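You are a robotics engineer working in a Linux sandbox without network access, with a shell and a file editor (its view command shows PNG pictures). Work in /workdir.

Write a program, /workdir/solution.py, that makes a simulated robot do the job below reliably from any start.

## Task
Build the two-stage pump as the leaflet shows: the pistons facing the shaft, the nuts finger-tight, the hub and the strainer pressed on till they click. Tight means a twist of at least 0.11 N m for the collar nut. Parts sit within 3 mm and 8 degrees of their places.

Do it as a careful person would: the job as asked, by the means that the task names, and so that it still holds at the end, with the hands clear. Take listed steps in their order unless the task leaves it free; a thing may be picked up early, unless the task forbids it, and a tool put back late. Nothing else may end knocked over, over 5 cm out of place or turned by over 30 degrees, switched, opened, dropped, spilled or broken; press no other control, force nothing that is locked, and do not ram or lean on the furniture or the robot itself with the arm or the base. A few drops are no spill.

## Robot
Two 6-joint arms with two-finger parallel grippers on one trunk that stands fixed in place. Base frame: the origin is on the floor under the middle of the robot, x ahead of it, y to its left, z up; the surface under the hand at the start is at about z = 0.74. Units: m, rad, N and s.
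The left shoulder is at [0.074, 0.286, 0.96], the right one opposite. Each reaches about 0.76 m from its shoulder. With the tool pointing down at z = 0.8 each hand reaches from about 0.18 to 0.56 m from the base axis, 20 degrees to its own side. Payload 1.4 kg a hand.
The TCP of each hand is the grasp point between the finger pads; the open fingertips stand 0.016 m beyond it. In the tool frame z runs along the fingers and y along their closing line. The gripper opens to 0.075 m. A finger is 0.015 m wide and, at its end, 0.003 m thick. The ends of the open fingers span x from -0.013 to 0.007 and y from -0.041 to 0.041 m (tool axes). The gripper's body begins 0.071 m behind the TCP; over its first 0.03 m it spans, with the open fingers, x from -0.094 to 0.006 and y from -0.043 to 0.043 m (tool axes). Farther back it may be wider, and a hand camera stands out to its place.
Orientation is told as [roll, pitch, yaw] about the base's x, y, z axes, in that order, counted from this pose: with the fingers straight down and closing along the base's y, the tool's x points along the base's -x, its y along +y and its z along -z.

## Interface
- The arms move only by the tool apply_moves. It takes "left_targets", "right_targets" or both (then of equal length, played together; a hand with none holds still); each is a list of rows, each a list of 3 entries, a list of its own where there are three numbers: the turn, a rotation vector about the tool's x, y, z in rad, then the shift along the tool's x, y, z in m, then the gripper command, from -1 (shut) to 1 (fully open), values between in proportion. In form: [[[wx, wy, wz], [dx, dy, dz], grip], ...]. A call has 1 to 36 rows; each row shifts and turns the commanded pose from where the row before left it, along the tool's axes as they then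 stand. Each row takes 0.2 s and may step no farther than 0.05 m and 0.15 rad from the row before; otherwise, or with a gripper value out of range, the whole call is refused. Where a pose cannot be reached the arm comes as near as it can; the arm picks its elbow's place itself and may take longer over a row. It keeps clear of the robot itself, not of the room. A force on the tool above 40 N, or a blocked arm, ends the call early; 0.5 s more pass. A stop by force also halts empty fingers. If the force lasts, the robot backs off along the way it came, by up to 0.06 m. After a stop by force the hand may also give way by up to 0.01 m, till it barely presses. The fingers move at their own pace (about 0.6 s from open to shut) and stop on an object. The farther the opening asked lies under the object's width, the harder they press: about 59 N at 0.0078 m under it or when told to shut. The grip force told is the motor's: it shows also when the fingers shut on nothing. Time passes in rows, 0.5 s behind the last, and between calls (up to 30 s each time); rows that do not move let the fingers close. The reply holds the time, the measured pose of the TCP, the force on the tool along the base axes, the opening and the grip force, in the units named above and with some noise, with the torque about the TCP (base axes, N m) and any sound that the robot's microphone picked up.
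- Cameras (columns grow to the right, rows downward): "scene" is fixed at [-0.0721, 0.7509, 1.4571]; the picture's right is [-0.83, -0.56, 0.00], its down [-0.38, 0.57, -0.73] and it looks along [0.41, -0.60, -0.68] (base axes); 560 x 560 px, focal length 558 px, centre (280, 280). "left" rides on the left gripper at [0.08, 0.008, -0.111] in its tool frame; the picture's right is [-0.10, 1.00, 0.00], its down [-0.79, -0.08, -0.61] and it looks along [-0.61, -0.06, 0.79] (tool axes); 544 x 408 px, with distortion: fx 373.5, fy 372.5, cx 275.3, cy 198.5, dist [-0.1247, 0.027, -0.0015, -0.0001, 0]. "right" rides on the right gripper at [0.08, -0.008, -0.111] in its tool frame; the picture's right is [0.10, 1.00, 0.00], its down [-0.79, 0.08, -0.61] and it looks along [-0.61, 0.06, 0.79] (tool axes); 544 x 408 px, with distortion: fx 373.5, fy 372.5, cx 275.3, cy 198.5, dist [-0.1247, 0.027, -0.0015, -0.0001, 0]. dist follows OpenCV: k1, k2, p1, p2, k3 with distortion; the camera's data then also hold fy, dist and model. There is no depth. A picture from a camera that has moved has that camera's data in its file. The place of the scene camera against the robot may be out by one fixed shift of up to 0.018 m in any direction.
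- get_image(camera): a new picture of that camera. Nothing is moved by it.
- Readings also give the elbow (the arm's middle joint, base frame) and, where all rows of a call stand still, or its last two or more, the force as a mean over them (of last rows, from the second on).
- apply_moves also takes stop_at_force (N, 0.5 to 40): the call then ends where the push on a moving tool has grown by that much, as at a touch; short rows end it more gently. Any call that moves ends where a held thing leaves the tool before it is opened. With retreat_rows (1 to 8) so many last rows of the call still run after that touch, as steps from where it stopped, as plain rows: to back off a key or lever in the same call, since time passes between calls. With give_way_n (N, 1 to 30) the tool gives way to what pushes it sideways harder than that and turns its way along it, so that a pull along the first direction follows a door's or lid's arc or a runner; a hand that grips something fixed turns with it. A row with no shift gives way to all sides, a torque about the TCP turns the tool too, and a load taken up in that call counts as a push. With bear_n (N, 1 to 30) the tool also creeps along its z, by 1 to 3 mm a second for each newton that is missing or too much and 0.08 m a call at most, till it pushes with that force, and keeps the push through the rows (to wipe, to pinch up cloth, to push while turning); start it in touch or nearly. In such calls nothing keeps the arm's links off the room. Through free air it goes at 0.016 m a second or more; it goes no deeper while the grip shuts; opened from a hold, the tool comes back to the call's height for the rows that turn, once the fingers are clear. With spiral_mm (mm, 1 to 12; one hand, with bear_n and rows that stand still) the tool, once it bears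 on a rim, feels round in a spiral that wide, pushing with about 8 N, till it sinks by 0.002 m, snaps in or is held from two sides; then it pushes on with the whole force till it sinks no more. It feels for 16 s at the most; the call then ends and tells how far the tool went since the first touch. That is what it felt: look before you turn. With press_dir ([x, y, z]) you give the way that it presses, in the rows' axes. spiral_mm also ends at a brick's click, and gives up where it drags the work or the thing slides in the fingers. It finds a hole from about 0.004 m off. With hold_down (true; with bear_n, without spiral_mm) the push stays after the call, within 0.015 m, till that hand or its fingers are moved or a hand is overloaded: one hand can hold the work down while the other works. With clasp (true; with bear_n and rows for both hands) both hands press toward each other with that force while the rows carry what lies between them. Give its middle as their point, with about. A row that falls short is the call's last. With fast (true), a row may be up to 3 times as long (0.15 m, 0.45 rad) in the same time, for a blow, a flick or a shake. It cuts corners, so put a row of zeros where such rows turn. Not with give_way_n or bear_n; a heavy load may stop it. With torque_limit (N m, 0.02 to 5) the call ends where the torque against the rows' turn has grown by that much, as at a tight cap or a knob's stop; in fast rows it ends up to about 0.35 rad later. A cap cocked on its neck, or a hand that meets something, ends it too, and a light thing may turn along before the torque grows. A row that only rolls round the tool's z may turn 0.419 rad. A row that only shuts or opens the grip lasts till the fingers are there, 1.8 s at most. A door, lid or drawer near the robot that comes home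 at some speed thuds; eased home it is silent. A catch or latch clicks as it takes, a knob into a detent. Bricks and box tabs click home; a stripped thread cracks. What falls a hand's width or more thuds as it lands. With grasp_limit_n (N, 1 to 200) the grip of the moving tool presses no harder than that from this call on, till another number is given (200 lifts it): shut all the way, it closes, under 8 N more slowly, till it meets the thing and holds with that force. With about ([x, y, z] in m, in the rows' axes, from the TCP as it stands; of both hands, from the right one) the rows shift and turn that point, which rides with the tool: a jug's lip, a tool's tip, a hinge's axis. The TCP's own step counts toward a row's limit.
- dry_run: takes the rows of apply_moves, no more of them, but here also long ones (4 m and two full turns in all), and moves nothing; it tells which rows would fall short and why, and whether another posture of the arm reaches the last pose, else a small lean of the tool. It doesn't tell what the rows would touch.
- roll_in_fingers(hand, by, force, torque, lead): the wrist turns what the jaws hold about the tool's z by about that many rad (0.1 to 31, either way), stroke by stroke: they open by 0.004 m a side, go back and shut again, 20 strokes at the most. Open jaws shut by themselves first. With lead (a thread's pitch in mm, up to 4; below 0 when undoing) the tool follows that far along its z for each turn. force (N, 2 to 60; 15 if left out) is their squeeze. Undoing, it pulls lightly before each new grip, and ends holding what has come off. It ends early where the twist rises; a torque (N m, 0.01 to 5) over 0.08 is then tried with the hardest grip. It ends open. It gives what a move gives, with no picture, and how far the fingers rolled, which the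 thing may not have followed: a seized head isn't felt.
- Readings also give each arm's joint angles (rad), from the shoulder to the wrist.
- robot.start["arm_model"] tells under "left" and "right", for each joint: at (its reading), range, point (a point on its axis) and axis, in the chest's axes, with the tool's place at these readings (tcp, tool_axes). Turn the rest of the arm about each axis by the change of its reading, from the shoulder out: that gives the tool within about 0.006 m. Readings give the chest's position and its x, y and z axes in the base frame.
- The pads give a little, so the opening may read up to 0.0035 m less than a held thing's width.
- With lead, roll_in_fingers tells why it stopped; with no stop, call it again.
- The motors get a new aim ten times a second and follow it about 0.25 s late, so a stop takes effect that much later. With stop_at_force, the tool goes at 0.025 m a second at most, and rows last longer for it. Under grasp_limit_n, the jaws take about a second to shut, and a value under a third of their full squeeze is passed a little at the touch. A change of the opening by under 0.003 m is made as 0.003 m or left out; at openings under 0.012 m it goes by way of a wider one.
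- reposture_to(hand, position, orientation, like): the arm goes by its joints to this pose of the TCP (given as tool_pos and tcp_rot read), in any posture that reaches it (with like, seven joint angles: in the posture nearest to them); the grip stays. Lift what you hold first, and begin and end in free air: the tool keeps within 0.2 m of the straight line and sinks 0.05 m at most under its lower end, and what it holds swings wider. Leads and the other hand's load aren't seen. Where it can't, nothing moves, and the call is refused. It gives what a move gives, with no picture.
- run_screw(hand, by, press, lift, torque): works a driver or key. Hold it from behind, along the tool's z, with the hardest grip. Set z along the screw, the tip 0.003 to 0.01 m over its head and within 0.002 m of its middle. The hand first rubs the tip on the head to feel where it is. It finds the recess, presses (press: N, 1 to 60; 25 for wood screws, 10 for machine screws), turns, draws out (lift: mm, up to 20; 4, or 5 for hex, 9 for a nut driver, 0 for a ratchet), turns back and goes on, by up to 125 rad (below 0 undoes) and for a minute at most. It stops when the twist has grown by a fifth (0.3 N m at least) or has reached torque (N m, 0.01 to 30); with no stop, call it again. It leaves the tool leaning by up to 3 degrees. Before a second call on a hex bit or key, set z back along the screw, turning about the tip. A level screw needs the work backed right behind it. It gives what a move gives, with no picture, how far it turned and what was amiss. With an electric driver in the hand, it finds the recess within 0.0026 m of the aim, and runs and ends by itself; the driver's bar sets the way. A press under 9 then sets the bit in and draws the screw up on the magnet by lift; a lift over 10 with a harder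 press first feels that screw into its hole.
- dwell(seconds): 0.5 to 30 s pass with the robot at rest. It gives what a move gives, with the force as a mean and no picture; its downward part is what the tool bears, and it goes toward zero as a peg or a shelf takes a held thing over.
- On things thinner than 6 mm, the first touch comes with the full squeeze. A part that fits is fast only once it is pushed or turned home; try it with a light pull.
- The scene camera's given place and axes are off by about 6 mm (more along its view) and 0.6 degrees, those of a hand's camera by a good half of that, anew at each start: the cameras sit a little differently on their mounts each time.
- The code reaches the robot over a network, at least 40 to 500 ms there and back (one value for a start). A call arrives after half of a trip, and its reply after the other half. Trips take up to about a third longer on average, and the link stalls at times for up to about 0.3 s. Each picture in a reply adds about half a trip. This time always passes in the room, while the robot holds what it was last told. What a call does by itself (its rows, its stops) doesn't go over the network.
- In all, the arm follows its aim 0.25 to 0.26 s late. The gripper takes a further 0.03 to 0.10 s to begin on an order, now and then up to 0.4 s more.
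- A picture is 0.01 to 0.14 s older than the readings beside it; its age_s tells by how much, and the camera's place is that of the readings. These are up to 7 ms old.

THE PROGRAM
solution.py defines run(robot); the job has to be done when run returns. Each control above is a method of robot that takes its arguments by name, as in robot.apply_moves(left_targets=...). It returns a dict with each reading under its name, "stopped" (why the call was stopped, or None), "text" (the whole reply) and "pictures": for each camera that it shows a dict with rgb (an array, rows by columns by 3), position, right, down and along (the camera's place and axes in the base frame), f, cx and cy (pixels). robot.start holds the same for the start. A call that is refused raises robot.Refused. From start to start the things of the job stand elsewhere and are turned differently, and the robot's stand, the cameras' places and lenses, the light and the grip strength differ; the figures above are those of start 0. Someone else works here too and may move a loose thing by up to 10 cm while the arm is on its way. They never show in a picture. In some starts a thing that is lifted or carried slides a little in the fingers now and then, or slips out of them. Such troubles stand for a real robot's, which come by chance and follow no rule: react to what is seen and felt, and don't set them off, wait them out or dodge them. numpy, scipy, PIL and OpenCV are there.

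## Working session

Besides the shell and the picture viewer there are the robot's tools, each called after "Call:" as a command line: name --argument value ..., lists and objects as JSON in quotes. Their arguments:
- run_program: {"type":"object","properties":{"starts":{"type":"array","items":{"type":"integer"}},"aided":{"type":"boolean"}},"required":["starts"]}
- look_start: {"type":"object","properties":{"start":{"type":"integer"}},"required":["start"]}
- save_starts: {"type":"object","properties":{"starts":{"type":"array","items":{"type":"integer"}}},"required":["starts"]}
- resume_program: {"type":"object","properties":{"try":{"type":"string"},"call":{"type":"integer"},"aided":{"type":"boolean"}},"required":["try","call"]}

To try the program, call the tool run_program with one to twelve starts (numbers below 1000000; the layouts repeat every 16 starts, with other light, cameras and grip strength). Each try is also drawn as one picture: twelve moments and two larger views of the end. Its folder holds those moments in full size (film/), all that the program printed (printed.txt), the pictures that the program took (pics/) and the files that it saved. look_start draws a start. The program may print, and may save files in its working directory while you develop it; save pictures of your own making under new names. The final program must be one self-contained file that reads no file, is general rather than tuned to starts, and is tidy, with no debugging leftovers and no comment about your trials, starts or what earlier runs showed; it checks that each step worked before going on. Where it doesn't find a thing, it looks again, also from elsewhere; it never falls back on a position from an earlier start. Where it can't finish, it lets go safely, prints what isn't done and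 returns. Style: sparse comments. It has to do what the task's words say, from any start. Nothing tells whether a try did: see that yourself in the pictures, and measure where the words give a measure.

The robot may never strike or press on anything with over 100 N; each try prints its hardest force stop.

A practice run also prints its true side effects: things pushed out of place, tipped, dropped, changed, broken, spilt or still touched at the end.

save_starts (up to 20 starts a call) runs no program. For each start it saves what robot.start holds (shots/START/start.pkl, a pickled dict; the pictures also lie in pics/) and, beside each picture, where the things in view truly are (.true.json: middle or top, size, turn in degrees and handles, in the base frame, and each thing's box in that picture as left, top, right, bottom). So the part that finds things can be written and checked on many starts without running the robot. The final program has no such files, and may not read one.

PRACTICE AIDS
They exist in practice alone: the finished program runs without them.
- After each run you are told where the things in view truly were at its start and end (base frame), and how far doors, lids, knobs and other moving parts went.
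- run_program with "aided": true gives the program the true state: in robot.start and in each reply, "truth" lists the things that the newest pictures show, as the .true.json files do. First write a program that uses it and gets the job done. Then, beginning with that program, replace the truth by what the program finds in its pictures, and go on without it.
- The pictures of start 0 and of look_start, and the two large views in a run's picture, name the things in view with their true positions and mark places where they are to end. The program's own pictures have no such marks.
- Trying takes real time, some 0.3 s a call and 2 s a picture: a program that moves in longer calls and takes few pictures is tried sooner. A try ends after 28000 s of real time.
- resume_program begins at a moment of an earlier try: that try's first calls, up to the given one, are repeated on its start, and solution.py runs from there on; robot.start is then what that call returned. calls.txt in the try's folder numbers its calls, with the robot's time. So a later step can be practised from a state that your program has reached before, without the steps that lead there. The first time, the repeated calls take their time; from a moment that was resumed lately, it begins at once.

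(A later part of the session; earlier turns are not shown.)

```bash
cd /workdir && cat src/00_base.py src/30_chain.py src/60_plan.py
```

```text
"""Assembles the two-stage pump of the leaflet with two arms and their hand cameras."""
import contextlib
import copy
import functools
import math

import cv2
import numpy as np
from scipy.ndimage import binary_erosion, maximum_filter1d
from scipy.spatial import ConvexHull
from scipy.spatial.transform import Rotation

MM = 1e-3
DEG = math.pi / 180
X, Y, Z = np.eye(3)
TABLE = 0.74
LEVEL = 6 * DEG


class Trouble(Exception):
    """Something went wrong in a step that may be tried again."""


class Failure(Exception):
    """The job can't go on."""


def batches(count, size=100):
    return [slice(first, first + size) for first in range(0, count, size)]


# ---------------------------------------------------------------- rigid frames

def rot(vector):
    return cv2.Rodrigues(np.array(vector, float))[0]


def rotvec(matrix):
    return Rotation.from_matrix(matrix[:3, :3]).as_rotvec()


def frame(position=(0, 0, 0), rotation=None):
    result = np.eye(4)
    result[:3, 3] = position
    if rotation is not None:
        result[:3, :3] = rotation
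    return result


def flat(x=0.0, y=0.0, z=0.0, yaw=0.0):
    return frame((x, y, z), rot(Z * yaw))


def twist(vector):
    return frame(vector[:3], rot(vector[3:]))


def untwist(pose):
    return np.r_[pose[:3, 3], rotvec(pose)]


def inv(pose):
    return frame(-pose[:3, :3].T @ pose[:3, 3], pose[:3, :3].T)


def carry(pose, points):
    return np.asarray(points) @ pose[:3, :3].T + pose[:3, 3]


def shifted(pose, vector):
    return frame(pose[:3, 3] + vector, pose[:3, :3])


def turned(pose, vector, about=None):
    about = pose[:3, 3] if about is None else about
    return frame(about, rot(vector)) @ frame(-about) @ pose


def yaw_of(pose):
    return math.atan2(pose[1, 0], pose[0, 0])


def tilt_of(pose):
    return math.acos(np.clip(pose[2, 2], -1, 1))


def righted(pose, tilt=0.0):
    """The pose's rotation, turned the shortest way till its z axis has that tilt."""
    axis = np.cross(Z, pose[:3, 2]) if tilt_of(pose) < 2.8 else np.cross(pose[:3, 1], pose[:3, 2]) * [1, 1, 0]
    return rot(unit(axis) * (tilt - tilt_of(pose))) @ pose[:3, :3]


def wrap(angle, period=2 * math.pi):
    return (angle + period / 2) % period - period / 2


def norm(vector):
    return np.linalg.norm(vector, axis=-1)


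def unit(vector):
    return vector / np.maximum(norm(vector)[..., None], 1e-12)


def turns(step):
    return np.arange(0, 360, step) * DEG


def polar(radius, angle):
    return np.stack([radius * np.cos(angle), radius * np.sin(angle)], -1)


# ---------------------------------------------------------------- kinematics

DOWN = np.diag([-1.0, 1.0, -1.0])
JOINTS = [0, 1, 3, 4, 5, 6]
HAND_CORNERS = np.array([(x, y * side, z) for x, y, z in ((88, 0, -124), (0, 42, 0), (0, 53, -53), (-83, 54, -67))
                         for side in (1, -1)]) * MM


def read_pose(reply, side):
    return frame(reply[side + "_tool_pos"], Rotation.from_euler("xyz", reply[side + "_tcp_rot"]).as_matrix() @ DOWN)


def gaps(goals, poses):
    """Shifts and turns, in the outer axes, that take each pose to its goal."""
    turns = goals[:, :3, :3] @ poses[:, :3, :3].transpose(0, 2, 1)
    return np.c_[goals[:, :3, 3] - poses[:, :3, 3], Rotation.from_matrix(turns).as_rotvec()]


def trunk_gaps(readings):
    """How far the hand's corners stay beside and above the trunk's plate, and off the shoulders."""
    x, y, z = np.moveaxis(HAND_CORNERS @ readings[:, :3, :3].transpose(0, 2, 1) + readings[:, None, :3, 3], -1, 0)
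    return np.maximum(x - 0.172, np.abs(y) - 0.451), z - 0.877, np.hypot(x - 0.06, np.abs(y) - 0.3) - 0.068


class Chain:
    """An arm's joints, and how the true tool lies off its readings (joint offsets, sag, base and tool)."""
    PRIOR = np.r_[[0.05] * 6, [0.04] * 4, [0.015, 0.015, 0.008], [0.02] * 3, [0.003] * 3, [0.015] * 3]

    def __init__(self, start, side):
        model = start["arm_model"][side]
        chest = frame(start["chest position"], Rotation.from_matrix(np.array(start["chest axes"]).T).as_matrix())
        self.at, self.range = np.array(model["at"])[JOINTS], np.array(model["range"])[JOINTS]
        self.points = carry(chest, np.array(model["point"])[JOINTS])
        self.axes = unit(np.array(model["axis"])[JOINTS]) @ chest[:3, :3].T
        self.home = chest @ frame(model["tcp"], Rotation.from_matrix(np.array(model["tool_axes"]).T).as_matrix())
        self.screws = np.zeros((6, 4, 4))
        for screw, axis, point in zip(self.screws, self.axes, self.points):
            screw[:3, :3], screw[:3, 3] = np.cross(axis, -np.eye(3)), np.cross(point, axis)
        self.shoulder = np.r_[self.points[0, :2], self.points[1, 2]]
        self.range[2, 0] = 0.45
        self.sightings = []
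        self.adopt(np.zeros(len(self.PRIOR)))

    def adopt(self, errors):
        self.errors = errors
        self.base = frame(self.shoulder) @ twist(errors[10:16]) @ frame(-self.shoulder)
        self.tool = twist(errors[16:])

    def nominal(self, joints):
        """Tool poses, Jacobians and the joints' places for rows of joint angles."""
        pose, axes, points = np.broadcast_to(np.eye(4), (len(joints), 4, 4)), [], []
        for k, screw in enumerate(self.screws):
            axes.append(pose[:, :3, :3] @ self.axes[k])
            points.append(pose[:, :3, :3] @ self.points[k] + pose[:, :3, 3])
            angle = (joints[:, k] - self.at[k])[:, None, None]
            pose = pose @ (np.eye(4) + np.sin(angle) * screw + (1 - np.cos(angle)) * (screw @ screw))
        pose, axes, points = pose @ self.home, np.stack(axes, 1), np.stack(points, 1)
        jacobian = np.concatenate([np.cross(axes, pose[:, None, :3, 3] - points), axes], 2).transpose(0, 2, 1)
        return pose, jacobian, points

    def _bend(self, jacobian):
        return self.errors[:6] + np.pad(self.errors[6:10] * jacobian[:, 2, 1:5], ((0, 0), (1, 1)))

    def warp(self, joints):
        """The frames that turn tool readings at these joint angles into true poses."""
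        pose, jacobian, _ = self.nominal(joints)
        return self.base @ self.nominal(joints + self._bend(jacobian))[0] @ np.linalg.inv(pose)

    def true(self, reading, joints):
        return self.warp(joints[None])[0] @ reading @ self.tool

    def reading(self, pose, joints):
        return inv(self.warp(joints[None])[0]) @ pose @ inv(self.tool)

    def solve(self, poses, near=None):
        """Joint angles for true tool poses, and how far (rad) each stays from the limits; below 0 if out of reach."""
        goals = inv(self.base) @ np.array(poses).reshape(-1, 4, 4) @ inv(self.tool)
        if near is None:
            away = goals[:, :2, 3] - 0.08 * goals[:, :2, 2] + 0.043 * -goals[:, :2, 0] - self.shoulder[:2]
            heading = np.arctan2(away[:, 1], away[:, 0])
            spin = wrap(np.arctan2(-goals[:, 0, 1], goals[:, 1, 1]) - heading)
            joints = np.tile([0, 0.7, 1.3, 0.9, 1.57, 0], (len(goals), 1))
            joints[:, 0], joints[:, 5] = heading * self.axes[0, 2], spin * np.sign(self.axes[5, 2])
        else:
            joints = np.broadcast_to(near, (len(goals), 6)) + self.errors[:6]
        for _ in range(14):
            pose, jacobian, _ = self.nominal(joints)
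            gap, across = gaps(goals, pose), jacobian.transpose(0, 2, 1)
            if np.abs(gap).max(initial=0) < 1e-5:
                break
            step = np.linalg.solve(across @ jacobian + 2e-5 * np.eye(6), across @ gap[..., None])[..., 0]
            joints = joints + step / np.maximum(1, np.abs(step).max(1, keepdims=True) / 0.45)
        joints = joints - self._bend(jacobian)
        room = np.minimum(joints - self.range[:, 0], self.range[:, 1] - joints).min(1) - 0.1
        beside, above, off = trunk_gaps(self.nominal(joints)[0])
        room = np.minimum(room, 8 * np.minimum(np.maximum(beside, above), off).min(1) + 0.04)
        return joints, np.where(np.abs(gap).max(1) < 3e-4, room, -1.0)

    def learn(self, joints, reading, pose, info):
        """Adds a true tool pose seen in a picture and fits the errors anew."""
        cover = np.linalg.inv(info + np.diag([50.0] * 3 + [10.0] * 3) ** 2) + np.diag([4e-4] * 3 + [2e-3] * 3) ** 2
        self.sightings.append((joints, reading, pose, np.linalg.cholesky(np.linalg.inv(cover)).T))
        self._refit()

    def rebase(self, move):
        self.sightings = [(joints, reading, move @ pose, scale) for joints, reading, pose, scale in self.sightings]
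        self.errors[10:16] = untwist(frame(-self.shoulder) @ move @ self.base @ frame(self.shoulder))
        self._refit()

    def _refit(self):
        joints, readings, poses, scales = (np.array(column) for column in zip(*self.sightings))

        def misses(errors):
            self.adopt(errors)
            return np.einsum("ijk,ik->ij", scales, gaps(poses, self.warp(joints) @ readings @ self.tool))

        errors = self.errors
        for _ in range(3):
            miss = misses(errors)
            weight = np.repeat(1 / (1 + (miss ** 2).sum(1) / 25), 6)
            slope = np.array([(miss - misses(errors + 1e-5 * axis)).ravel() * 1e5 for axis in np.eye(len(errors))])
            normal = (slope * weight) @ slope.T + np.diag(self.PRIOR ** -2)
            errors = errors + np.linalg.solve(normal, (slope * weight) @ miss.ravel() - errors / self.PRIOR ** 2)
        self.adopt(errors)
# ---------------------------------------------------------------- choosing arm, grasp and pose

PITCHES = [0, 7, 14, 20, 25, 29, 33, 40]
BARE = Relief()


class Seat:
    """Where a part belongs. On its way down it has to find a hole or pin `mouth` mm above the goal. A light push
    may leave it `short` mm above the goal, and the fingers may be held up by `leeway` mm. The goals move with the
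    `anchor`, if there is one."""

    def __init__(self, kind, goals, mouth, short=2.5, leeway=0, anchor=None):
        self.kind, self.goals, self.anchor = kind, np.array(goals), anchor
        self.mouth, self.short, self.leeway = mouth * MM, short * MM, leeway * MM

    def nearest(self, pose):
        return self.goals[norm(gaps(self.goals, pose[None])).argmin()]

    def follow(self, change):
        if self.kind is SHAFT:
            self.goals = self.goals @ flat(yaw=-yaw_of(change))
        else:
            self.goals = change @ self.goals


class Plan:
    def __init__(self, cost, arm, part, grasp, goal):
        self.cost, self.arm, self.part, self.grasp, self.goal, self.final = cost, arm, part, grasp, goal, False


def cheapest(plans):
    return min((plan for plan in plans if plan and plan.cost < np.inf), key=lambda plan: plan.cost, default=None)


@functools.cache
def level_grasps(kind):
    grip, grasps = kind.grips[0], []
    for pitch in PITCHES + [-12, -24]:
        grasps += grip.grasps(grip.yaws, pitch * DEG)
        grasps += grip.grasps(grip.yaws, pitch * DEG, rise=5 * MM, price=0.4) * (kind is PISTON)
    return grasps


@functools.cache
def rough_grasps(kind):
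    """Also shallow, steep and lopsided ones, which do for fetching a part from an awkward place."""
    grasps, first = list(level_grasps(kind)), kind.grips[0]
    for pitch in (46, 52, 60, -36):
        grasps += first.grasps(first.yaws, pitch * DEG)
    for grip in kind.grips:
        for flip in (0, math.pi)[:1 if len(grip.yaws) > 30 else 2]:
            for pitch in (0, 14, 26, 38, -14):
                for rise in (0, 11.5 * MM - grip.low)[:1 + (grip.low < 10 * MM)]:
                    grasps += grip.grasps(grip.yaws, pitch * DEG, 0, flip, rise, 1.0)
        for flip in (0, math.pi):
            for pitch in (0, 14, 26, 36, -14, -26):
                for roll in (7, 13, 20, 27, 33):
                    grasps += grip.grasps(grip.yaws, pitch * DEG, roll * DEG, flip, 0, 1.5 + (roll / 22) ** 2)
            for pitch in (7, 20, 31, 42, 47, 53, -7, -20, -33, -40) if len(grip.yaws) < 10 else ():
                for roll in (0, 7, 13, 20, 27, 33):
                    grasps += grip.grasps(grip.yaws, pitch * DEG, roll * DEG, flip, 0, 4.5 + (roll / 22) ** 2)
    return grasps


@functools.cache
def hooks(kind):
    """Poses with the shut fingertips in the part's bore."""
    grasps = []
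    for pitch in (0, 14, 26, 36, -14, -26):
        for roll in (0, 12, 20, 27, 33, 39, -12, -20, -27, -33, -39):
            rotation = rot(X * roll * DEG) @ rot(-Y * pitch * DEG) @ DOWN
            hook = Grasp(frame(Z * (kind.bore - 2 * MM) - rotation[:, 2] * TIP, rotation), 0.0, 0.0, (roll / 30) ** 2)
            grasps += [hook.moved(flat(yaw=yaw)) for yaw in turns(15)]
    return grasps


def grasps_of(part, rough=False):
    if part.upright:
        return rough_grasps(part.kind) if rough else level_grasps(part.kind)
    if tilt_of(part.pose) < 30 * DEG:
        return rough_grasps(part.kind)
    grasps = [grasp for grip in part.kind.grips for grasp in grip.side_grasps(-part.pose[2, :3])]
    own = Relief([carry(part.pose, part.kind.skin)])
    free = crowding(part.pose @ poses_of(grasps), [grasp.opening + MM for grasp in grasps], own) < np.inf
    return [grasp for grasp, able in zip(grasps, free) if able] + rough_grasps(part.kind) * (tilt_of(part.pose) < 1)


def poses_of(grasps):
    return np.array([grasp.pose for grasp in grasps]).reshape(-1, 4, 4)


def lean_cost(poses):
    pitch = np.arcsin(np.clip(-poses[:, 2, 0], -1, 1))
    return np.where(pitch < -0.02, 0.3 + np.abs(pitch / (36 * DEG)) ** 2, np.abs(pitch / (28 * DEG)) ** 2.3)


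def strain(arm, poses, lift=0.0):
    """A cost for nearing the arm's limits at the poses and up to `lift` above them; infinite beyond them."""
    joints, room = arm.chain.solve(poses)
    able = np.flatnonzero(room > 0)
    if len(able) and np.any(lift):
        raised = poses[able].copy()
        raised[:, 2, 3] += np.broadcast_to(lift, len(poses))[able]
        room[able] = np.minimum(room[able], arm.chain.solve(raised, joints[able])[1] + 0.03)
    awkward = 0.08 * joints[:, 5] ** 2 + 0.5 * (joints[:, 4] - 1.57) ** 2
    return np.where(room > 0, 4 * np.maximum(0.3 - room, 0) + awkward, np.inf)


def crowding(poses, openings, relief, leeway=0.0):
    """A cost for how near the hand comes to things at the poses; infinite where it would touch."""
    cost = np.where(relief.rise(poses, BODY_SKIN, 6) < leeway - 4 * MM, 0.0, np.inf)
    for side, skin in FINGER_SKINS.items():
        fingers = poses.copy()
        fingers[:, :3, 3] += poses[:, :3, 1] * side * np.reshape(openings, (-1, 1)) / 2
        for margin, price in ((1.5, np.inf), (3, 1.0), (6, 0.4), (10, 0.15)):
            able = np.flatnonzero(np.isfinite(cost))
            cost[able[relief.rise(fingers[able], skin, margin) > leeway]] += price
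    return cost


def bare_costs(place, grasps):
    """The cost of each grasp for a part at that place on an empty table, whatever the arm."""
    poses = place @ poses_of(grasps)
    return lean_cost(poses) + crowding(poses, [grasp.opening for grasp in grasps], BARE) + 99 * (poses[:, 2, 2] > -0.4)


def pose_costs(arm, kind, places, grasps, others, leeway=0.0):
    """For each place of a part (rows) and each grasp (columns), the cost of having the hand there."""
    poses = (places[:, None] @ poses_of(grasps)).reshape(-1, 4, 4)
    cost = np.full(len(poses), np.inf)
    away = poses[:, :2, 3] - arm.chain.shoulder[:2]
    spin = np.arctan2(-poses[:, 0, 1], poses[:, 1, 1]) - np.arctan2(away[:, 1], away[:, 0])
    able = np.flatnonzero((poses[:, 2, 2] < -0.4) & (np.cos(spin) > -0.6) & (norm(away - 0.25 * poses[:, :2, 2]) < 0.56))
    lift = np.repeat(others.rise(places, kind.cloud, MARGIN), len(grasps))[able]
    cost[able] = strain(arm, poses[able], np.maximum(lift, 0.02) + HEADROOM) + lean_cost(poses[able])
    able = np.flatnonzero(np.isfinite(cost))
    cost[able] += crowding(poses[able], np.tile([grasp.opening for grasp in grasps], len(places))[able], others, leeway)
    for failure in arm.failures:
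        gap = gaps(poses[able], failure[None])
        cost[able] += 1.2 * (norm(gap[:, :2]) < 0.02) * (norm(gap[:, 3:]) < 0.4)
    return cost.reshape(len(places), len(grasps))


class Planner:
    def __init__(self, arms, scene):
        self.arms, self.scene = arms, scene

    @staticmethod
    def picks(arm, part, grasps, others):
        """Those of the grasps by which the arm can take the part, the cheapest first, and their costs."""
        cost = pose_costs(arm, part.kind, part.pose[None], grasps, others)[0] + [grasp.price for grasp in grasps]
        able = np.flatnonzero(np.isfinite(cost))
        eyes = (part.pose @ poses_of([grasps[k] for k in able]) @ arm.mount)[:, :3, 3]
        near, far = (others.hides(eyes + Z * height, part.middle + Z * 4 * MM) for height in (0.018, 0.045))
        cost[able] += 0.6 * near + 0.6 * far + 2.8 * (near & far)
        order = able[np.argsort(cost[able])]
        return [grasps[k] for k in order], cost[order]

    def effort(self, part, others, rough=True):
        return min(min(self.picks(arm, part, grasps_of(part, rough), others)[1], default=np.inf) for arm in self.arms)

    def move(self, part, goals, extra=0.0, leeway=0.0, most=200, rough=False):
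        """The cheapest way to take the part to one of the goals, each of which has its own extra cost."""
        others, plans = self.scene.relief([part]), []
        for arm in self.arms:
            grasps, picks = self.picks(arm, part, grasps_of(part, rough), others)
            if len(grasps) and len(goals):
                best = np.argsort(picks + bare_costs(goals[0], grasps))[:most]
                grasps, picks = [grasps[k] for k in best], picks[best]
                cost = pose_costs(arm, part.kind, goals, grasps, others, leeway) + picks + np.reshape(extra, (-1, 1))
                goal, grasp = np.unravel_index(cost.argmin(), cost.shape)
                plans.append(Plan(cost.min(), arm, part, grasps[grasp], goals[goal]))
        return cheapest(plans)

    def place(self, arm, goals, extra=0.0, leeway=0.0):
        """The cheapest goal for what the arm holds, as it holds it."""
        part, grasp = arm.load, Grasp(inv(arm.hold), arm.width, arm.passing - MM)
        if len(goals) == 0:
            return None
        cost = pose_costs(arm, part.kind, goals, [grasp], self.scene.relief([part]), leeway)[:, 0] + extra
        return cheapest([Plan(cost.min(), arm, part, grasp, goals[cost.argmin()])])

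    def stands(self, part, tilt=0.0):
        """Poses on free table at that tilt, with a cost for each."""
        spots, room = self.scene.free_spots(part)
        reach = norm(spots[:, None] - [arm.chain.shoulder[:2] for arm in self.arms])
        cost = 20 * np.maximum(0.06 - room, 0) + 5 * np.abs(reach - 0.36).min(1) + norm(spots - part.middle[:2]) / 2
        chosen = []
        for bias in (0, 8 * np.maximum(reach.max(1) - 0.42, 0), 4 * norm(spots - part.middle[:2])):
            for _ in range(min(4, len(spots))):
                chosen.append(np.argmin(cost + bias + 9 * (norm(spots[:, None] - spots[chosen]) < 0.05).any(1)))
        yaws, rest = turns(30), part.kind.rest(righted(part.pose, tilt) if tilt else np.eye(3))
        poses = [flat(*spots[k], TABLE, yaw) @ rest for k in chosen for yaw in yaws]
        return np.array(poses).reshape(-1, 4, 4), np.repeat(cost[chosen], len(yaws))

    def stages(self, part, seat):
        """Upright poses on free table, with the cost of going on from each to the seat."""
        kind, others, grasps = part.kind, self.scene.relief([part]), level_grasps(part.kind)
        stands, cost = self.stands(part)
        rest = np.full(len(stands), np.inf)
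        for arm in self.arms if len(stands) else ():
            seating = pose_costs(arm, kind, seat.goals, grasps, others, seat.leeway).min(0)
            best = np.argsort(seating)[:16]
            rest = np.minimum(rest, (pose_costs(arm, kind, stands, [grasps[k] for k in best], others) + seating[best]).min(1))
        best = np.argsort(cost + rest)[:min(70, np.isfinite(rest).sum())]
        return stands[best], (cost + rest)[best]

    def staging(self, part, seat):
        return self.move(part, *self.stages(part, seat), most=40, rough=True)

    def dragging(self, part, _):
        """The cheapest way to drag a flat part straight over the table to where it is easier to take."""
        kind, others, plans = part.kind, self.scene.relief([part]), []
        if not (kind.bore and part.upright) or self.effort(part, others, False) < 2:
            return None
        steps = polar(np.arange(1, 13)[:, None] * 0.012, turns(15))
        places = np.array([frame(np.r_[step, 0]) @ part.pose for step in steps.reshape(-1, 2)])
        free = np.cumprod((others.rise(places, kind.cloud, 4.5) < 2 * MM).reshape(steps.shape[:2]), 0).ravel() > 0
        onward = np.full(len(places), np.inf)
        for arm in self.arms:
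            onward[free] = np.minimum(onward[free], pose_costs(arm, kind, places[free], level_grasps(kind)[::3], others).min(1))
        for arm in self.arms:
            for hook, price in list(zip(*self.picks(arm, part, hooks(kind), others)))[:24]:
                way = np.full(len(places), np.inf)
                way[free] = pose_costs(arm, kind, places[free], [hook], others)[:, 0] + hook.price
                way = np.maximum.accumulate(np.maximum(way, price).reshape(steps.shape[:2])) + 6 * norm(steps)
                cost = way.ravel() + onward
                plans.append(Plan(cost.min(), arm, part, hook, places[cost.argmin()]))
        return cheapest(plans)

    def tipping(self, part, _):
        """The cheapest way to turn a tumbled part so far that it will fall on toward upright."""
        tilt = tilt_of(part.pose) - 70 * DEG
        if tilt > (0.6 if part.kind in (SHAFT, STRAINER) else 0.1):
            return self.move(part, *self.stands(part, tilt), most=24)
        return None

    def relaying(self, part, _):
        """The cheapest way to lay a lying part where it is easier to stand up."""
        (stands, cost), others = self.stands(part, tilt_of(part.pose)), self.scene.relief([part])
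        if tilt_of(part.pose) < 30 * DEG or len(stands) == 0:
            return None
        grasps = grasps_of(Part(part.kind, stands[0]))
        effort = bare_costs(stands[0], grasps) + bare_costs(flat(z=TABLE), grasps) + [grasp.price for grasp in grasps]
        righting = [grasps[k] for k in np.argsort(effort)[:24]]
        cost += np.min([pose_costs(arm, part.kind, stands, righting, others).min(1, initial=np.inf) for arm in self.arms], 0)
        return self.move(part, stands, cost, most=24)

    def clearing(self, part, _):
        """The cheapest way to set aside a neighbour that keeps the hand off the part."""
        plans, now = [], self.effort(part, self.scene.relief([part]))
        for other in self.scene.loose():
            if now > 3 and other is not part and other.kind is not BOARD and norm(other.middle - part.middle) < 0.2:
                then = self.effort(part, self.scene.relief([part, other]))
                if then < now - 2:
                    stands, cost = self.stands(other, tilt_of(other.pose) * (not other.upright))
                    far = norm(stands[:, :2, 3] - part.middle[:2]) > 0.15
                    plans.append(self.move(other, stands[far], cost[far] + then, most=24, rough=True))
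        return cheapest(plans)

    def shut_in(self, part):
        """Whether a loose part would be hard to take once the pump has grown."""
        grid = slab(-0.07, 0.07, -0.07, 0.07, 0.105)
        built = [carry(self.scene.pump, grid[norm(grid[:, :2]) < 0.063]), carry(self.scene.on_pump(z=110), HUB.skin)]
        now = self.scene.relief([part])
        later = Relief(built, now)
        return (part.kind not in (BOARD, IDLER, SHAFT) and self.effort(part, later, False) > 3
                and self.effort(part, later) > np.clip(self.effort(part, now) + 1, 4, 6.5))

    def choose(self, seat, parts, direct=True):
        """The next move toward filling the seat with one of the parts."""
        best = cheapest(self.move(part, seat.goals, leeway=seat.leeway) for part in parts if direct and part.upright)
        if best:
            best.final = True
        detours = {self.staging: 2.0, self.dragging: 3.5, self.clearing: 6.0, self.tipping: 8.0, self.relaying: 16.0}
        for detour, price in detours.items():
            if not best or best.cost > price + 2:
                plan = cheapest(detour(part, seat) for part in parts)
                if plan:
                    plan.cost += price
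                    best = cheapest([best, plan])
        return best
```

```bash
cd /workdir && cat src/75_handle.py
```

```text
# ---------------------------------------------------------------- taking, setting down and fitting one part

def squash(tool, middle, share):
    """How rubber gives way between the fingers."""
    about = frame(middle, tool[:3, :3])
    return about @ np.diag([1 + share / 2, 1 - share, 1, 1]) @ inv(about)


class Handler:
    def __init__(self, survey, planner):
        self.survey, self.planner, self.scene, self.arms = survey, planner, survey.scene, survey.arms

    def see_part(self, arm, view, part, spread):
        """Fits a resting part and tells whether it may still be there; its error in height is put down to the arm."""
        others = self.survey.nearby(arm, view, [part])
        if view.clear(carry(part.pose, part.kind.crown), others).mean() < 0.3:
            note("  hidden")  #dbg
            return True
        fit = refit(view, part.kind, part.pose, others, spread)
        note("  part", fit.quality, fit.weakest, fit.count, fit.state * 1e3)  #dbg
        show(view, "part", [(view, part.kind.shape, fit.move @ part.pose, others)])  #dbg
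        if fit.quality < 0.33 - glare(part.kind, not part.upright) / 2 or fit.count < 40:
            return False
        upright, part.pose = part.upright, fit.move @ part.pose
        if part.kind is PLATE:
            spin_plate(view, part, others)
        if upright:
            part.pose = shifted(part.pose, -Z * fit.state[2])
            arm.offset = frame(-Z * fit.state[2]) @ arm.offset
        return True

    def see_held(self, arm, view, loose=False, needed=True):
        """Fits the part in the fingers, where it may have slid."""
        part, kind, pose = arm.load, arm.load.kind, view.tool @ arm.hold
        axis = pose[:3, 2]
        across = unit(np.cross(view.tool[:3, 1], axis))
        about = frame(carry(view.tool, Z * 0.01), np.c_[across, np.cross(axis, across), axis])
        others, spin, fits = self.survey.nearby(arm, view, [part]), 2 if kind.period else 0, []
        for share in (0, 0.04, 0.08) if kind is SPIDER else (0,):
            sights = [(view, kind.shape, squash(view.tool, carry(pose, kind.shape.middle), share) @ pose, others)]
            fits.append((Fit(sights, about, sizes((1.2, 0.4, 1.2), (0.3, 0.8, spin)), (5, 3, 2)), sights))
        note("  squash", [pair[0].quality for pair in fits]) if kind is SPIDER else 0  #dbg
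        fit, sights = max(fits, key=lambda pair: pair[0].quality)
        slid = best_fit(sights, about, sizes((2.5, 0.4, 2.5), (0.3, 0.8, spin)), (5, 3, 2), scatter(sizes((1.5, 0, 2), 0), 6))
        sigma = sizes((3, 2, 3), (15, 5, 8)) if loose else sizes((3, 0.5, 4), (0.5, 6, 2 * spin))
        wide = best_fit(sights, about, sigma, (10, 6, 3, 2), scatter(sigma, 24 if loose or fit.quality < 0.4 else 4))
        note("  held", fit.quality, fit.count, fit.state * 1e3, "slid", slid.quality, "wide", wide.quality, wide.state * 1e3)  #dbg
        for other in (slid, wide):
            if other.quality > fit.quality + 0.04 + (0.004 if loose else 0.012) * norm(other.state[3:5]) / DEG:
                fit = other
        part.pose = fit.move @ pose
        if kind is PLATE:
            part.pose = Fit([(view, PLATE_HOLES, part.pose, others + [(PLATE_BOSS, part.pose)])], part.pose,
                            sizes(0, (0, 0, 2)), (5, 3, 2)).move @ part.pose
        show(view, "held", [(view, kind.shape, part.pose, others)])  #dbg
        if fit.quality > 0.25:
            arm.hold = inv(view.tool) @ part.pose
        elif needed:
            raise Trouble(f"the {kind.name} isn't seen in the hand")
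        return fit.quality > 0.25

    def see_fitted(self, arm, view, part):
        """Follows a fitted part, which may lean and turn in its play."""
        kind, others = part.kind, self.survey.nearby(arm, view, [part])
        if kind is SHAFT and not self.scene.fitted(ECCENTRIC):
            spin_shaft(view, part, others)
        sigma = sizes(0.3, (0.7, 0.7, 4 if kind.period else 0))
        starts = [sizes(0, (0, 0, turn)) for turn in ((0, 9, -9, 18) if kind in (IDLER, HUB) else (0,))]
        if kind is NUT:
            sigma = sizes((0.3, 0.3, 4), (0, 0, 20))
            starts = [sizes((0, 0, drop), (0, 0, turn)) for drop in (0, -2.5) for turn in (0, 20, -20)]
        fit = best_fit([(view, kind.shape, part.pose, others)], part.pose, sigma, (6, 3, 2), starts)
        note("  fitted", kind.name, fit.quality, fit.count, fit.state * 1e3, untwist(inv(self.scene.pump) @ fit.move @ part.pose) * 1e3)  #dbg
        show(view, "fitted", [(view, kind.shape, fit.move @ part.pose, others)])  #dbg
        if kind is NUT and fit.quality < 0.5 and self.askew(view, part, others, fit.quality):
            return False
        if fit.quality > 0.3:
            part.pose = fit.move @ part.pose
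        return fit.quality > 0.3

    def askew(self, view, nut, others, square):
        """Tells whether a nut only hangs on its stud's tip, and then counts it as loose again."""
        tip = frame(np.r_[nut.pose[:2, 3], self.scene.on_pump(z=95)[2, 3]])
        pose = flat(*tip[:2, 3], tip[2, 3] - 2.5 * MM)
        starts = [untwist(frame(rotation=rot(np.r_[polar(tilt * DEG, way), 0]) @ rot(Z * spin * DEG)))
                  for tilt in (9, 26) for way in turns(45) for spin in (-15, 15)]
        fit = best_fit([(view, NUT.shape, pose, others)], tip, sizes(1.5, (25, 25, 30)), (8, 5, 3, 2), starts)
        middle = carry(inv(pose) @ fit.move @ pose, NUT.shape.middle)
        note("  askew", fit.quality, middle * 1e3, tilt_of(fit.move @ pose) / DEG)  #dbg
        if fit.quality > max(square + 0.12, 0.42) and norm(middle[:2]) > 1.6 * MM:
            nut.pose, nut.fitted = fit.move @ pose, False
            self.scene.sort_out()
        return not nut.fitted

    def approach(self, plan):
        """Looks at the part from above; tells whether the plan still holds."""
        arm, part, scene = plan.arm, plan.part, self.scene
        relief, pose, opening = scene.relief(), part.pose @ plan.grasp.pose, plan.grasp.opening + 0.03
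        self.survey.make_way(arm, relief)
        least = max(relief.rise(pose[None], hand_cloud(min(opening, SPAN)), MARGIN)[0], 0) + HEADROOM
        above = [shifted(pose, Z * height) for height in np.linspace(max(least + 0.007, 0.045), least, 5)]
        arm.travel(above[np.argmax(np.minimum(arm.chain.solve(above)[1], -0.02))], relief, opening)
        view = arm.look()
        self.survey.locate(arm, view)
        seen = take_stock(view, scene, close=True)
        show(view, "stock", [(view, *other.solid, ()) for other in scene.loose()])  #dbg
        note("  seen", [other.kind.name for other in seen], gaps((part.pose @ plan.grasp.pose)[None], pose[None])[0] * 1e3)  #dbg
        if part not in scene.parts or part not in seen and not self.see_part(arm, view, part, 5):
            part.belief *= part in seen
            scene.sort_out()
            self.survey.search(part.kind, part.middle)
            return False
        cost = pose_costs(arm, part.kind, part.pose[None], [plan.grasp], scene.relief([part]))[0, 0]
        moved = gaps((part.pose @ plan.grasp.pose)[None], pose[None])[0]
        return cost < plan.cost + 0.8 and norm(moved[:3]) < 0.02 and norm(moved[3:]) < 0.25

    def hover(self, arm, part, grasp):
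        """Brings the fingertips just over the part and looks at it closely; gives the pose of the grasp."""
        pose = part.pose @ grasp.pose
        arm.failures.append(pose)
        height = max(self.scene.relief().rise(pose[None], hand_cloud(grasp.opening), 8)[0], 0) + 5 * MM
        arm.grip = grip_for(grasp.opening)
        arm.nudge(shifted(pose, Z * height))
        for _ in range(2):
            if not self.see_part(arm, arm.look(), part, 2.5):
                raise Trouble(f"the {part.kind.name} isn't where it was")
            pose = part.pose @ grasp.pose
            far = norm(arm.gap(pose)[:2]) > 4 * MM
            arm.settle(shifted(pose, Z * height), MM, 3)
            if not far:
                break
        return pose

    def grab(self, arm, part, grasp):
        pose = self.hover(arm, part, grasp)
        if arm.sink(pose) > 2.5 * MM:
            raise Trouble(f"the fingers meet something by the {part.kind.name}")
        hold, squeeze = inv(arm.pose) @ part.pose, 6 if part.kind is SPIDER else 200
        hold[1, 3] = inv(grasp.pose)[1, 3]
        tips_over = grasp.skew and abs((grasp.slant @ hold)[1, 3]) < 6 * MM
        arm.shut(min(squeeze, 8) if tips_over else squeeze)
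        note("  closed", arm.opening * 1e3, grasp.width * 1e3, grasp.skew * 1e3, untwist(inv(arm.pose) @ part.pose @ grasp.pose) * 1e3, arm.force)  #dbg
        under, over = (8 if part.kind is SPIDER else 6) * MM, grasp.skew + (3 if part.upright else 5.5) * MM
        if not max(grasp.width - under, 1.5 * MM) < arm.opening < grasp.width + over:
            arm.open(grasp.opening)
            self.withdraw(arm, part)
            self.survey.review(part)
            raise Trouble(f"the fingers miss the {part.kind.name}")
        arm.take(part, hold, grasp)
        arm.shift(Z * 0.012)
        if arm.squeeze < squeeze:
            arm.shut(squeeze)
            note("  squeezed", arm.opening * 1e3)  #dbg
        arm.check_load()
        if grasp.skew and arm.opening < grasp.width + grasp.skew / 2 - MM:
            arm.hold = grasp.slant @ hold
        self.see_held(arm, arm.look(), loose=grasp.price > 0.9)
        arm.failures.pop()

    def drag(self, arm, part, hook, way):
        arm.sink(shifted(self.hover(arm, part, hook), Z * 4 * MM), MM)
        arm.press(3, 0.008)
        start = arm.pose
        arm.press(2, aims=between(arm.aim, shifted(arm.aim, way), 0.006))
        note("  dragged", way * 1e3, (arm.pose - start)[:3, 3] * 1e3, (start - part.pose @ hook.pose)[:3, 3] * 1e3, arm.force, sounds(arm))  #dbg
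        part.pose, part.range = shifted(part.pose, (arm.pose - start)[:3, 3] * [1, 1, 0]), 0.3
        self.scene.sort_out()
        arm.relax()
        self.withdraw(arm, part)

    @staticmethod
    def withdraw(arm, part):
        rise = Relief([carry(part.pose, part.kind.skin)]).rise(arm.pose[None], arm.cloud(), 8)[0]
        arm.rise(max(rise, 0) + 8 * MM)

    def release(self, arm):
        part = arm.load
        arm.relax()
        part.pose = arm.pose @ arm.hold
        arm.open(arm.passing)
        arm.load = None
        self.withdraw(arm, part)

    def set_down(self, arm, goal):
        part, relief = arm.load, self.scene.relief([arm.load])
        arm.travel(shifted(goal, Z * 0.015) @ inv(arm.hold), relief)
        seen = self.see_held(arm, arm.look(), needed=False)
        arm.settle(shifted(goal, Z * 0.008) @ inv(arm.hold), 2 * MM)
        arm.press(4, 0.014)
        arm.check_load()
        note("  down", self.height(arm, goal) * 1e3)  #dbg
        self.release(arm)
        part.pose = shifted(goal, (part.pose[:3, 3] - goal[:3, 3]) * [1, 1, 0])
        part.belief, part.range, part.spins = 5.0, 0.3, 0.0
        self.scene.sort_out()
        if not (seen and part.upright):
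            self.doubt(part)

    def doubt(self, part):
        """Notes that a part may have rolled on since it was let go."""
        part.belief = 0.9
        self.scene.astray.add(part.kind)
        self.scene.sort_out()

    def let_go(self, arm):
        """Lowers what the arm holds onto whatever is under it."""
        part = arm.load
        for _ in range(2):
            arm.press(4, 0.08)
        self.release(arm)
        self.doubt(part)

    def put_aside(self, arm, seat=None):
        """Sets down what the arm holds, upright if it can."""
        part, planner = arm.load, self.planner
        plan = seat and seat.kind is part.kind and planner.place(arm, *planner.stages(part, seat))
        plan = plan or planner.place(arm, *planner.stands(part))
        plan = plan or planner.place(arm, *planner.stands(part, tilt_of(arm.pose @ arm.hold)))
        if plan:
            self.set_down(arm, plan.goal)
        else:
            self.let_go(arm)

    def fetch(self, seat, parts=None):
        """Ends with a part held so that it can go to the seat. Given parts are only stood where that is easy."""
        watched = None
        for _ in range(10):
            if not self.scene.loose(seat.kind):
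                self.survey.search(seat.kind, self.scene.pump[:3, 3])
            loose = self.scene.loose(seat.kind)
            in_the_way = [part for part in loose if self.scene.by_pump(part, 0.07)]
            if not (plan := self.planner.choose(seat, parts or in_the_way or loose, not parts)):
                self.survey.review((parts or in_the_way or loose)[0])
                raise Trouble(f"no way is found to take the {seat.kind.name}")
            arm, part, way = plan.arm, plan.part, (plan.goal - plan.part.pose)[:3, 3]
            note(part.kind.name, arm.side, plan.cost, plan.final, "tool", (part.pose @ plan.grasp.pose)[2, :2] / -DEG, part.middle, plan.grasp.width * 1e3)  #dbg
            gap = arm.gap(part.pose @ plan.grasp.pose)
            there = watched == (arm, part) and norm(gap[:2]) < 0.015 and norm(gap[3:]) < 0.3
            watched = None if there or self.approach(plan) else (arm, part)
            if watched and parts and part not in self.scene.parts:
                return None
            if watched:
                continue
            if not plan.grasp.width:
                self.drag(arm, part, plan.grasp, way)
                continue
            self.grab(arm, part, plan.grasp)
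            direct = plan.final and self.planner.place(arm, seat.goals, leeway=seat.leeway)
            if direct:
                return direct
            planned = not plan.final and self.planner.place(arm, plan.goal[None])
            if planned and planned.cost < plan.cost:
                self.set_down(arm, plan.goal)
            else:
                self.put_aside(arm, seat)
            if parts and part in parts and part.upright:
                return None
        raise Trouble(f"the {seat.kind.name} can't be taken")

    @staticmethod
    def height(arm, goal):
        return (arm.pose @ arm.hold)[2, 3] - goal[2, 3] + max(arm.force[2], 0) / RIGIDITY

    def sight(self, arm, seat):
        """Sees pump, held part and seat anew; gives the goal."""
        arm.check_load()
        view = arm.look()
        self.survey.locate(arm, view)
        self.see_held(arm, view)
        if seat.kind is SHAFT:
            spin_shaft(view, arm.load, self.survey.nearby(arm, view, [arm.load]))
            arm.hold = inv(view.tool) @ arm.load.pose
            self.see_held(arm, view)
        if seat.anchor:
            before = seat.anchor.pose
            self.see_fitted(arm, view, seat.anchor)
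            seat.follow(seat.anchor.pose @ inv(before))
        return seat.nearest(arm.load.pose)

    def align(self, arm, seat, offset, within):
        """Brings the held part to that offset from its seat, by what the camera sees of both."""
        for _ in range(3):
            goal = self.sight(arm, seat)
            gap = gaps(shifted(goal, offset)[None], (arm.pose @ arm.hold)[None])[0]
            note("  align", gap * 1e3)  #dbg
            if norm(gap[:2]) < within and norm(gap[3:]) < 25 * within:
                break
            arm.settle(shifted(goal, offset) @ inv(arm.hold), 0.7 * within, 4)
            if norm(gap[:2]) < 2 * within and norm(gap[3:]) < 50 * within:
                break
        return goal

    def lower(self, arm, goal, short):
        """Presses lightly for as long as the part sinks; tells whether it has come near enough to the goal."""
        before = np.inf
        while before - 1.5 * MM > (height := self.height(arm, goal)) > short + 2.5 * MM:
            before = height
            arm.press(6, height)
            arm.check_load()
            note("  press", self.height(arm, goal) * 1e3, gaps(goal[None], (arm.pose @ arm.hold)[None])[0] * 1e3, arm.force, sounds(arm))  #dbg
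        return height <= short + 2.5 * MM

    def mesh(self, arm, seat, goal):
        """Twists the shaft to and fro on the idler's teeth; failing that, the seat is turned for the next try."""
        arm.press(6, aims=[turned(arm.aim, Z * angle, goal[:3, 3]) for angle in np.r_[0:16:4, 16:-16:-4, -16:1:4] * DEG])
        note("  mesh", self.height(arm, goal) * 1e3, arm.force, sounds(arm))  #dbg
        if self.lower(arm, goal, seat.short):
            return True
        seat.goals = seat.goals @ flat(yaw=SHAFT.period / 4)
        return False

    def insert(self, arm, seat, goal):
        """Lowers the held part till it bears on its seat; gives the goal. Later tries allow for the hand's drift
        on its way down, and aim a little long or short, as the camera judges distance least well."""
        part, relief = arm.load, self.scene.relief([arm.load])
        height = max(relief.rise(goal[None], part.kind.cloud, 4)[0], seat.mouth) + 7 * MM
        arm.travel(shifted(goal, Z * height) @ inv(arm.hold), relief)
        goal, height = self.align(arm, seat, Z * height, 1.2 * MM), seat.mouth + 3 * MM
        arm.sink(shifted(goal, Z * height) @ inv(arm.hold))
        ahead, drift = unit((goal - arm.pose @ arm.mount)[:3, 3] * [1, 1, 0]), np.zeros(3)
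        for attempt, beyond in enumerate(np.array([0, 0, 1.2, -1.2, 2.4, -2.4]) * MM):
            height = max(height, self.height(arm, goal))
            goal = self.align(arm, seat, Z * height + ahead * beyond - drift, 0.5 * MM)
            if self.lower(arm, goal, seat.short):
                return goal
            miss = (arm.pose @ arm.hold - goal)[:3, 3] * [1, 1, 0] - ahead * beyond
            drift += 0.7 * miss * (norm(miss) < 3.5 * MM)
            if part.kind is SHAFT and self.mesh(arm, seat, goal):
                return goal
            arm.press(8 + 3 * (attempt % 3), spiral_mm=2 + min(attempt, 3))
            note("  spiral", self.height(arm, goal) * 1e3, arm.force, sounds(arm))  #dbg
            if self.lower(arm, goal, seat.short):
                return goal
            height = self.height(arm, goal) + 3 * MM
            arm.relax()
            arm.shift(Z * 4 * MM)
        raise Trouble(f"the {part.kind.name} doesn't go into its place")

    def push(self, part, width, force):
        """Pushes a fitted part home with the fingertips `width` apart; gives the arm that did."""
        top, others = part.kind.height / MM, self.scene.relief([part])
        grasps = [grasp for pitch in PITCHES for grasp in Grip(width, top, top + 8, slack=0).grasps(turns(15), pitch * DEG)]
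        poses, plans = part.pose @ poses_of(grasps), []
        for arm in self.arms:
            cost = pose_costs(arm, part.kind, part.pose[None], grasps, others)[0] + 0.3 * norm(gaps(poses, arm.pose[None]))
            plans.append(Plan(cost.min(), arm, part, grasps[cost.argmin()], poses[cost.argmin()]))
        if not (plan := cheapest(plans)):
            raise Failure(f"no hand has room to push the {part.kind.name} home")
        arm, relief, above = plan.arm, self.scene.relief(), shifted(plan.goal, Z * 0.012)
        self.survey.make_way(arm, relief)
        arm.travel(above, relief, width * MM)
        self.survey.locate(arm, arm.look())
        arm.settle(above, MM, 3)
        arm.press(force, 0.012)
        height = max(arm.force[2], 0) / RIGIDITY - arm.gap(plan.goal)[2]
        note("  pushed", height * 1e3, arm.force, sounds(arm))  #dbg
        arm.relax()
        arm.rise(0.015)
        if height > 2.5 * MM:
            raise Trouble(f"the {part.kind.name} isn't home")
        return arm

    def inspect(self, part, arm):
        """Looks at a fitted part, from elsewhere if need be; tells whether it has stayed in its place."""
        survey, relief = self.survey, self.scene.relief()
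        rise = max(relief.rise(arm.aim[None], hand_cloud(SPAN), 6)[0] + 5 * MM, 0)
        arm.travel(shifted(arm.aim, Z * rise), relief, SPAN)
        for yaw in (None, 0, 50, -50):
            if view := arm.look() if yaw is None else survey.peek(arm, part.middle, yaw, 0.91):
                survey.locate(arm, view)
                if self.see_fitted(arm, view, part) or not part.fitted:
                    return part.fitted
        self.scene.lose(part)
        survey.search(part.kind, part.middle)
        return False

    def recover(self):
        """Frees the hands after a mishap."""
        for arm in self.arms:
            part = arm.load
            if part and arm.holding:
                self.put_aside(arm)
            elif part:
                arm.load, part.pose = None, arm.pose @ arm.hold
                self.scene.lose(part)
                arm.rise(0.05)
                self.survey.search(part.kind, part.middle)
            rise = self.scene.relief().rise(arm.pose[None], arm.cloud(), MARGIN)[0]
            if rise > 0:
                arm.rise(rise + HEADROOM)
```

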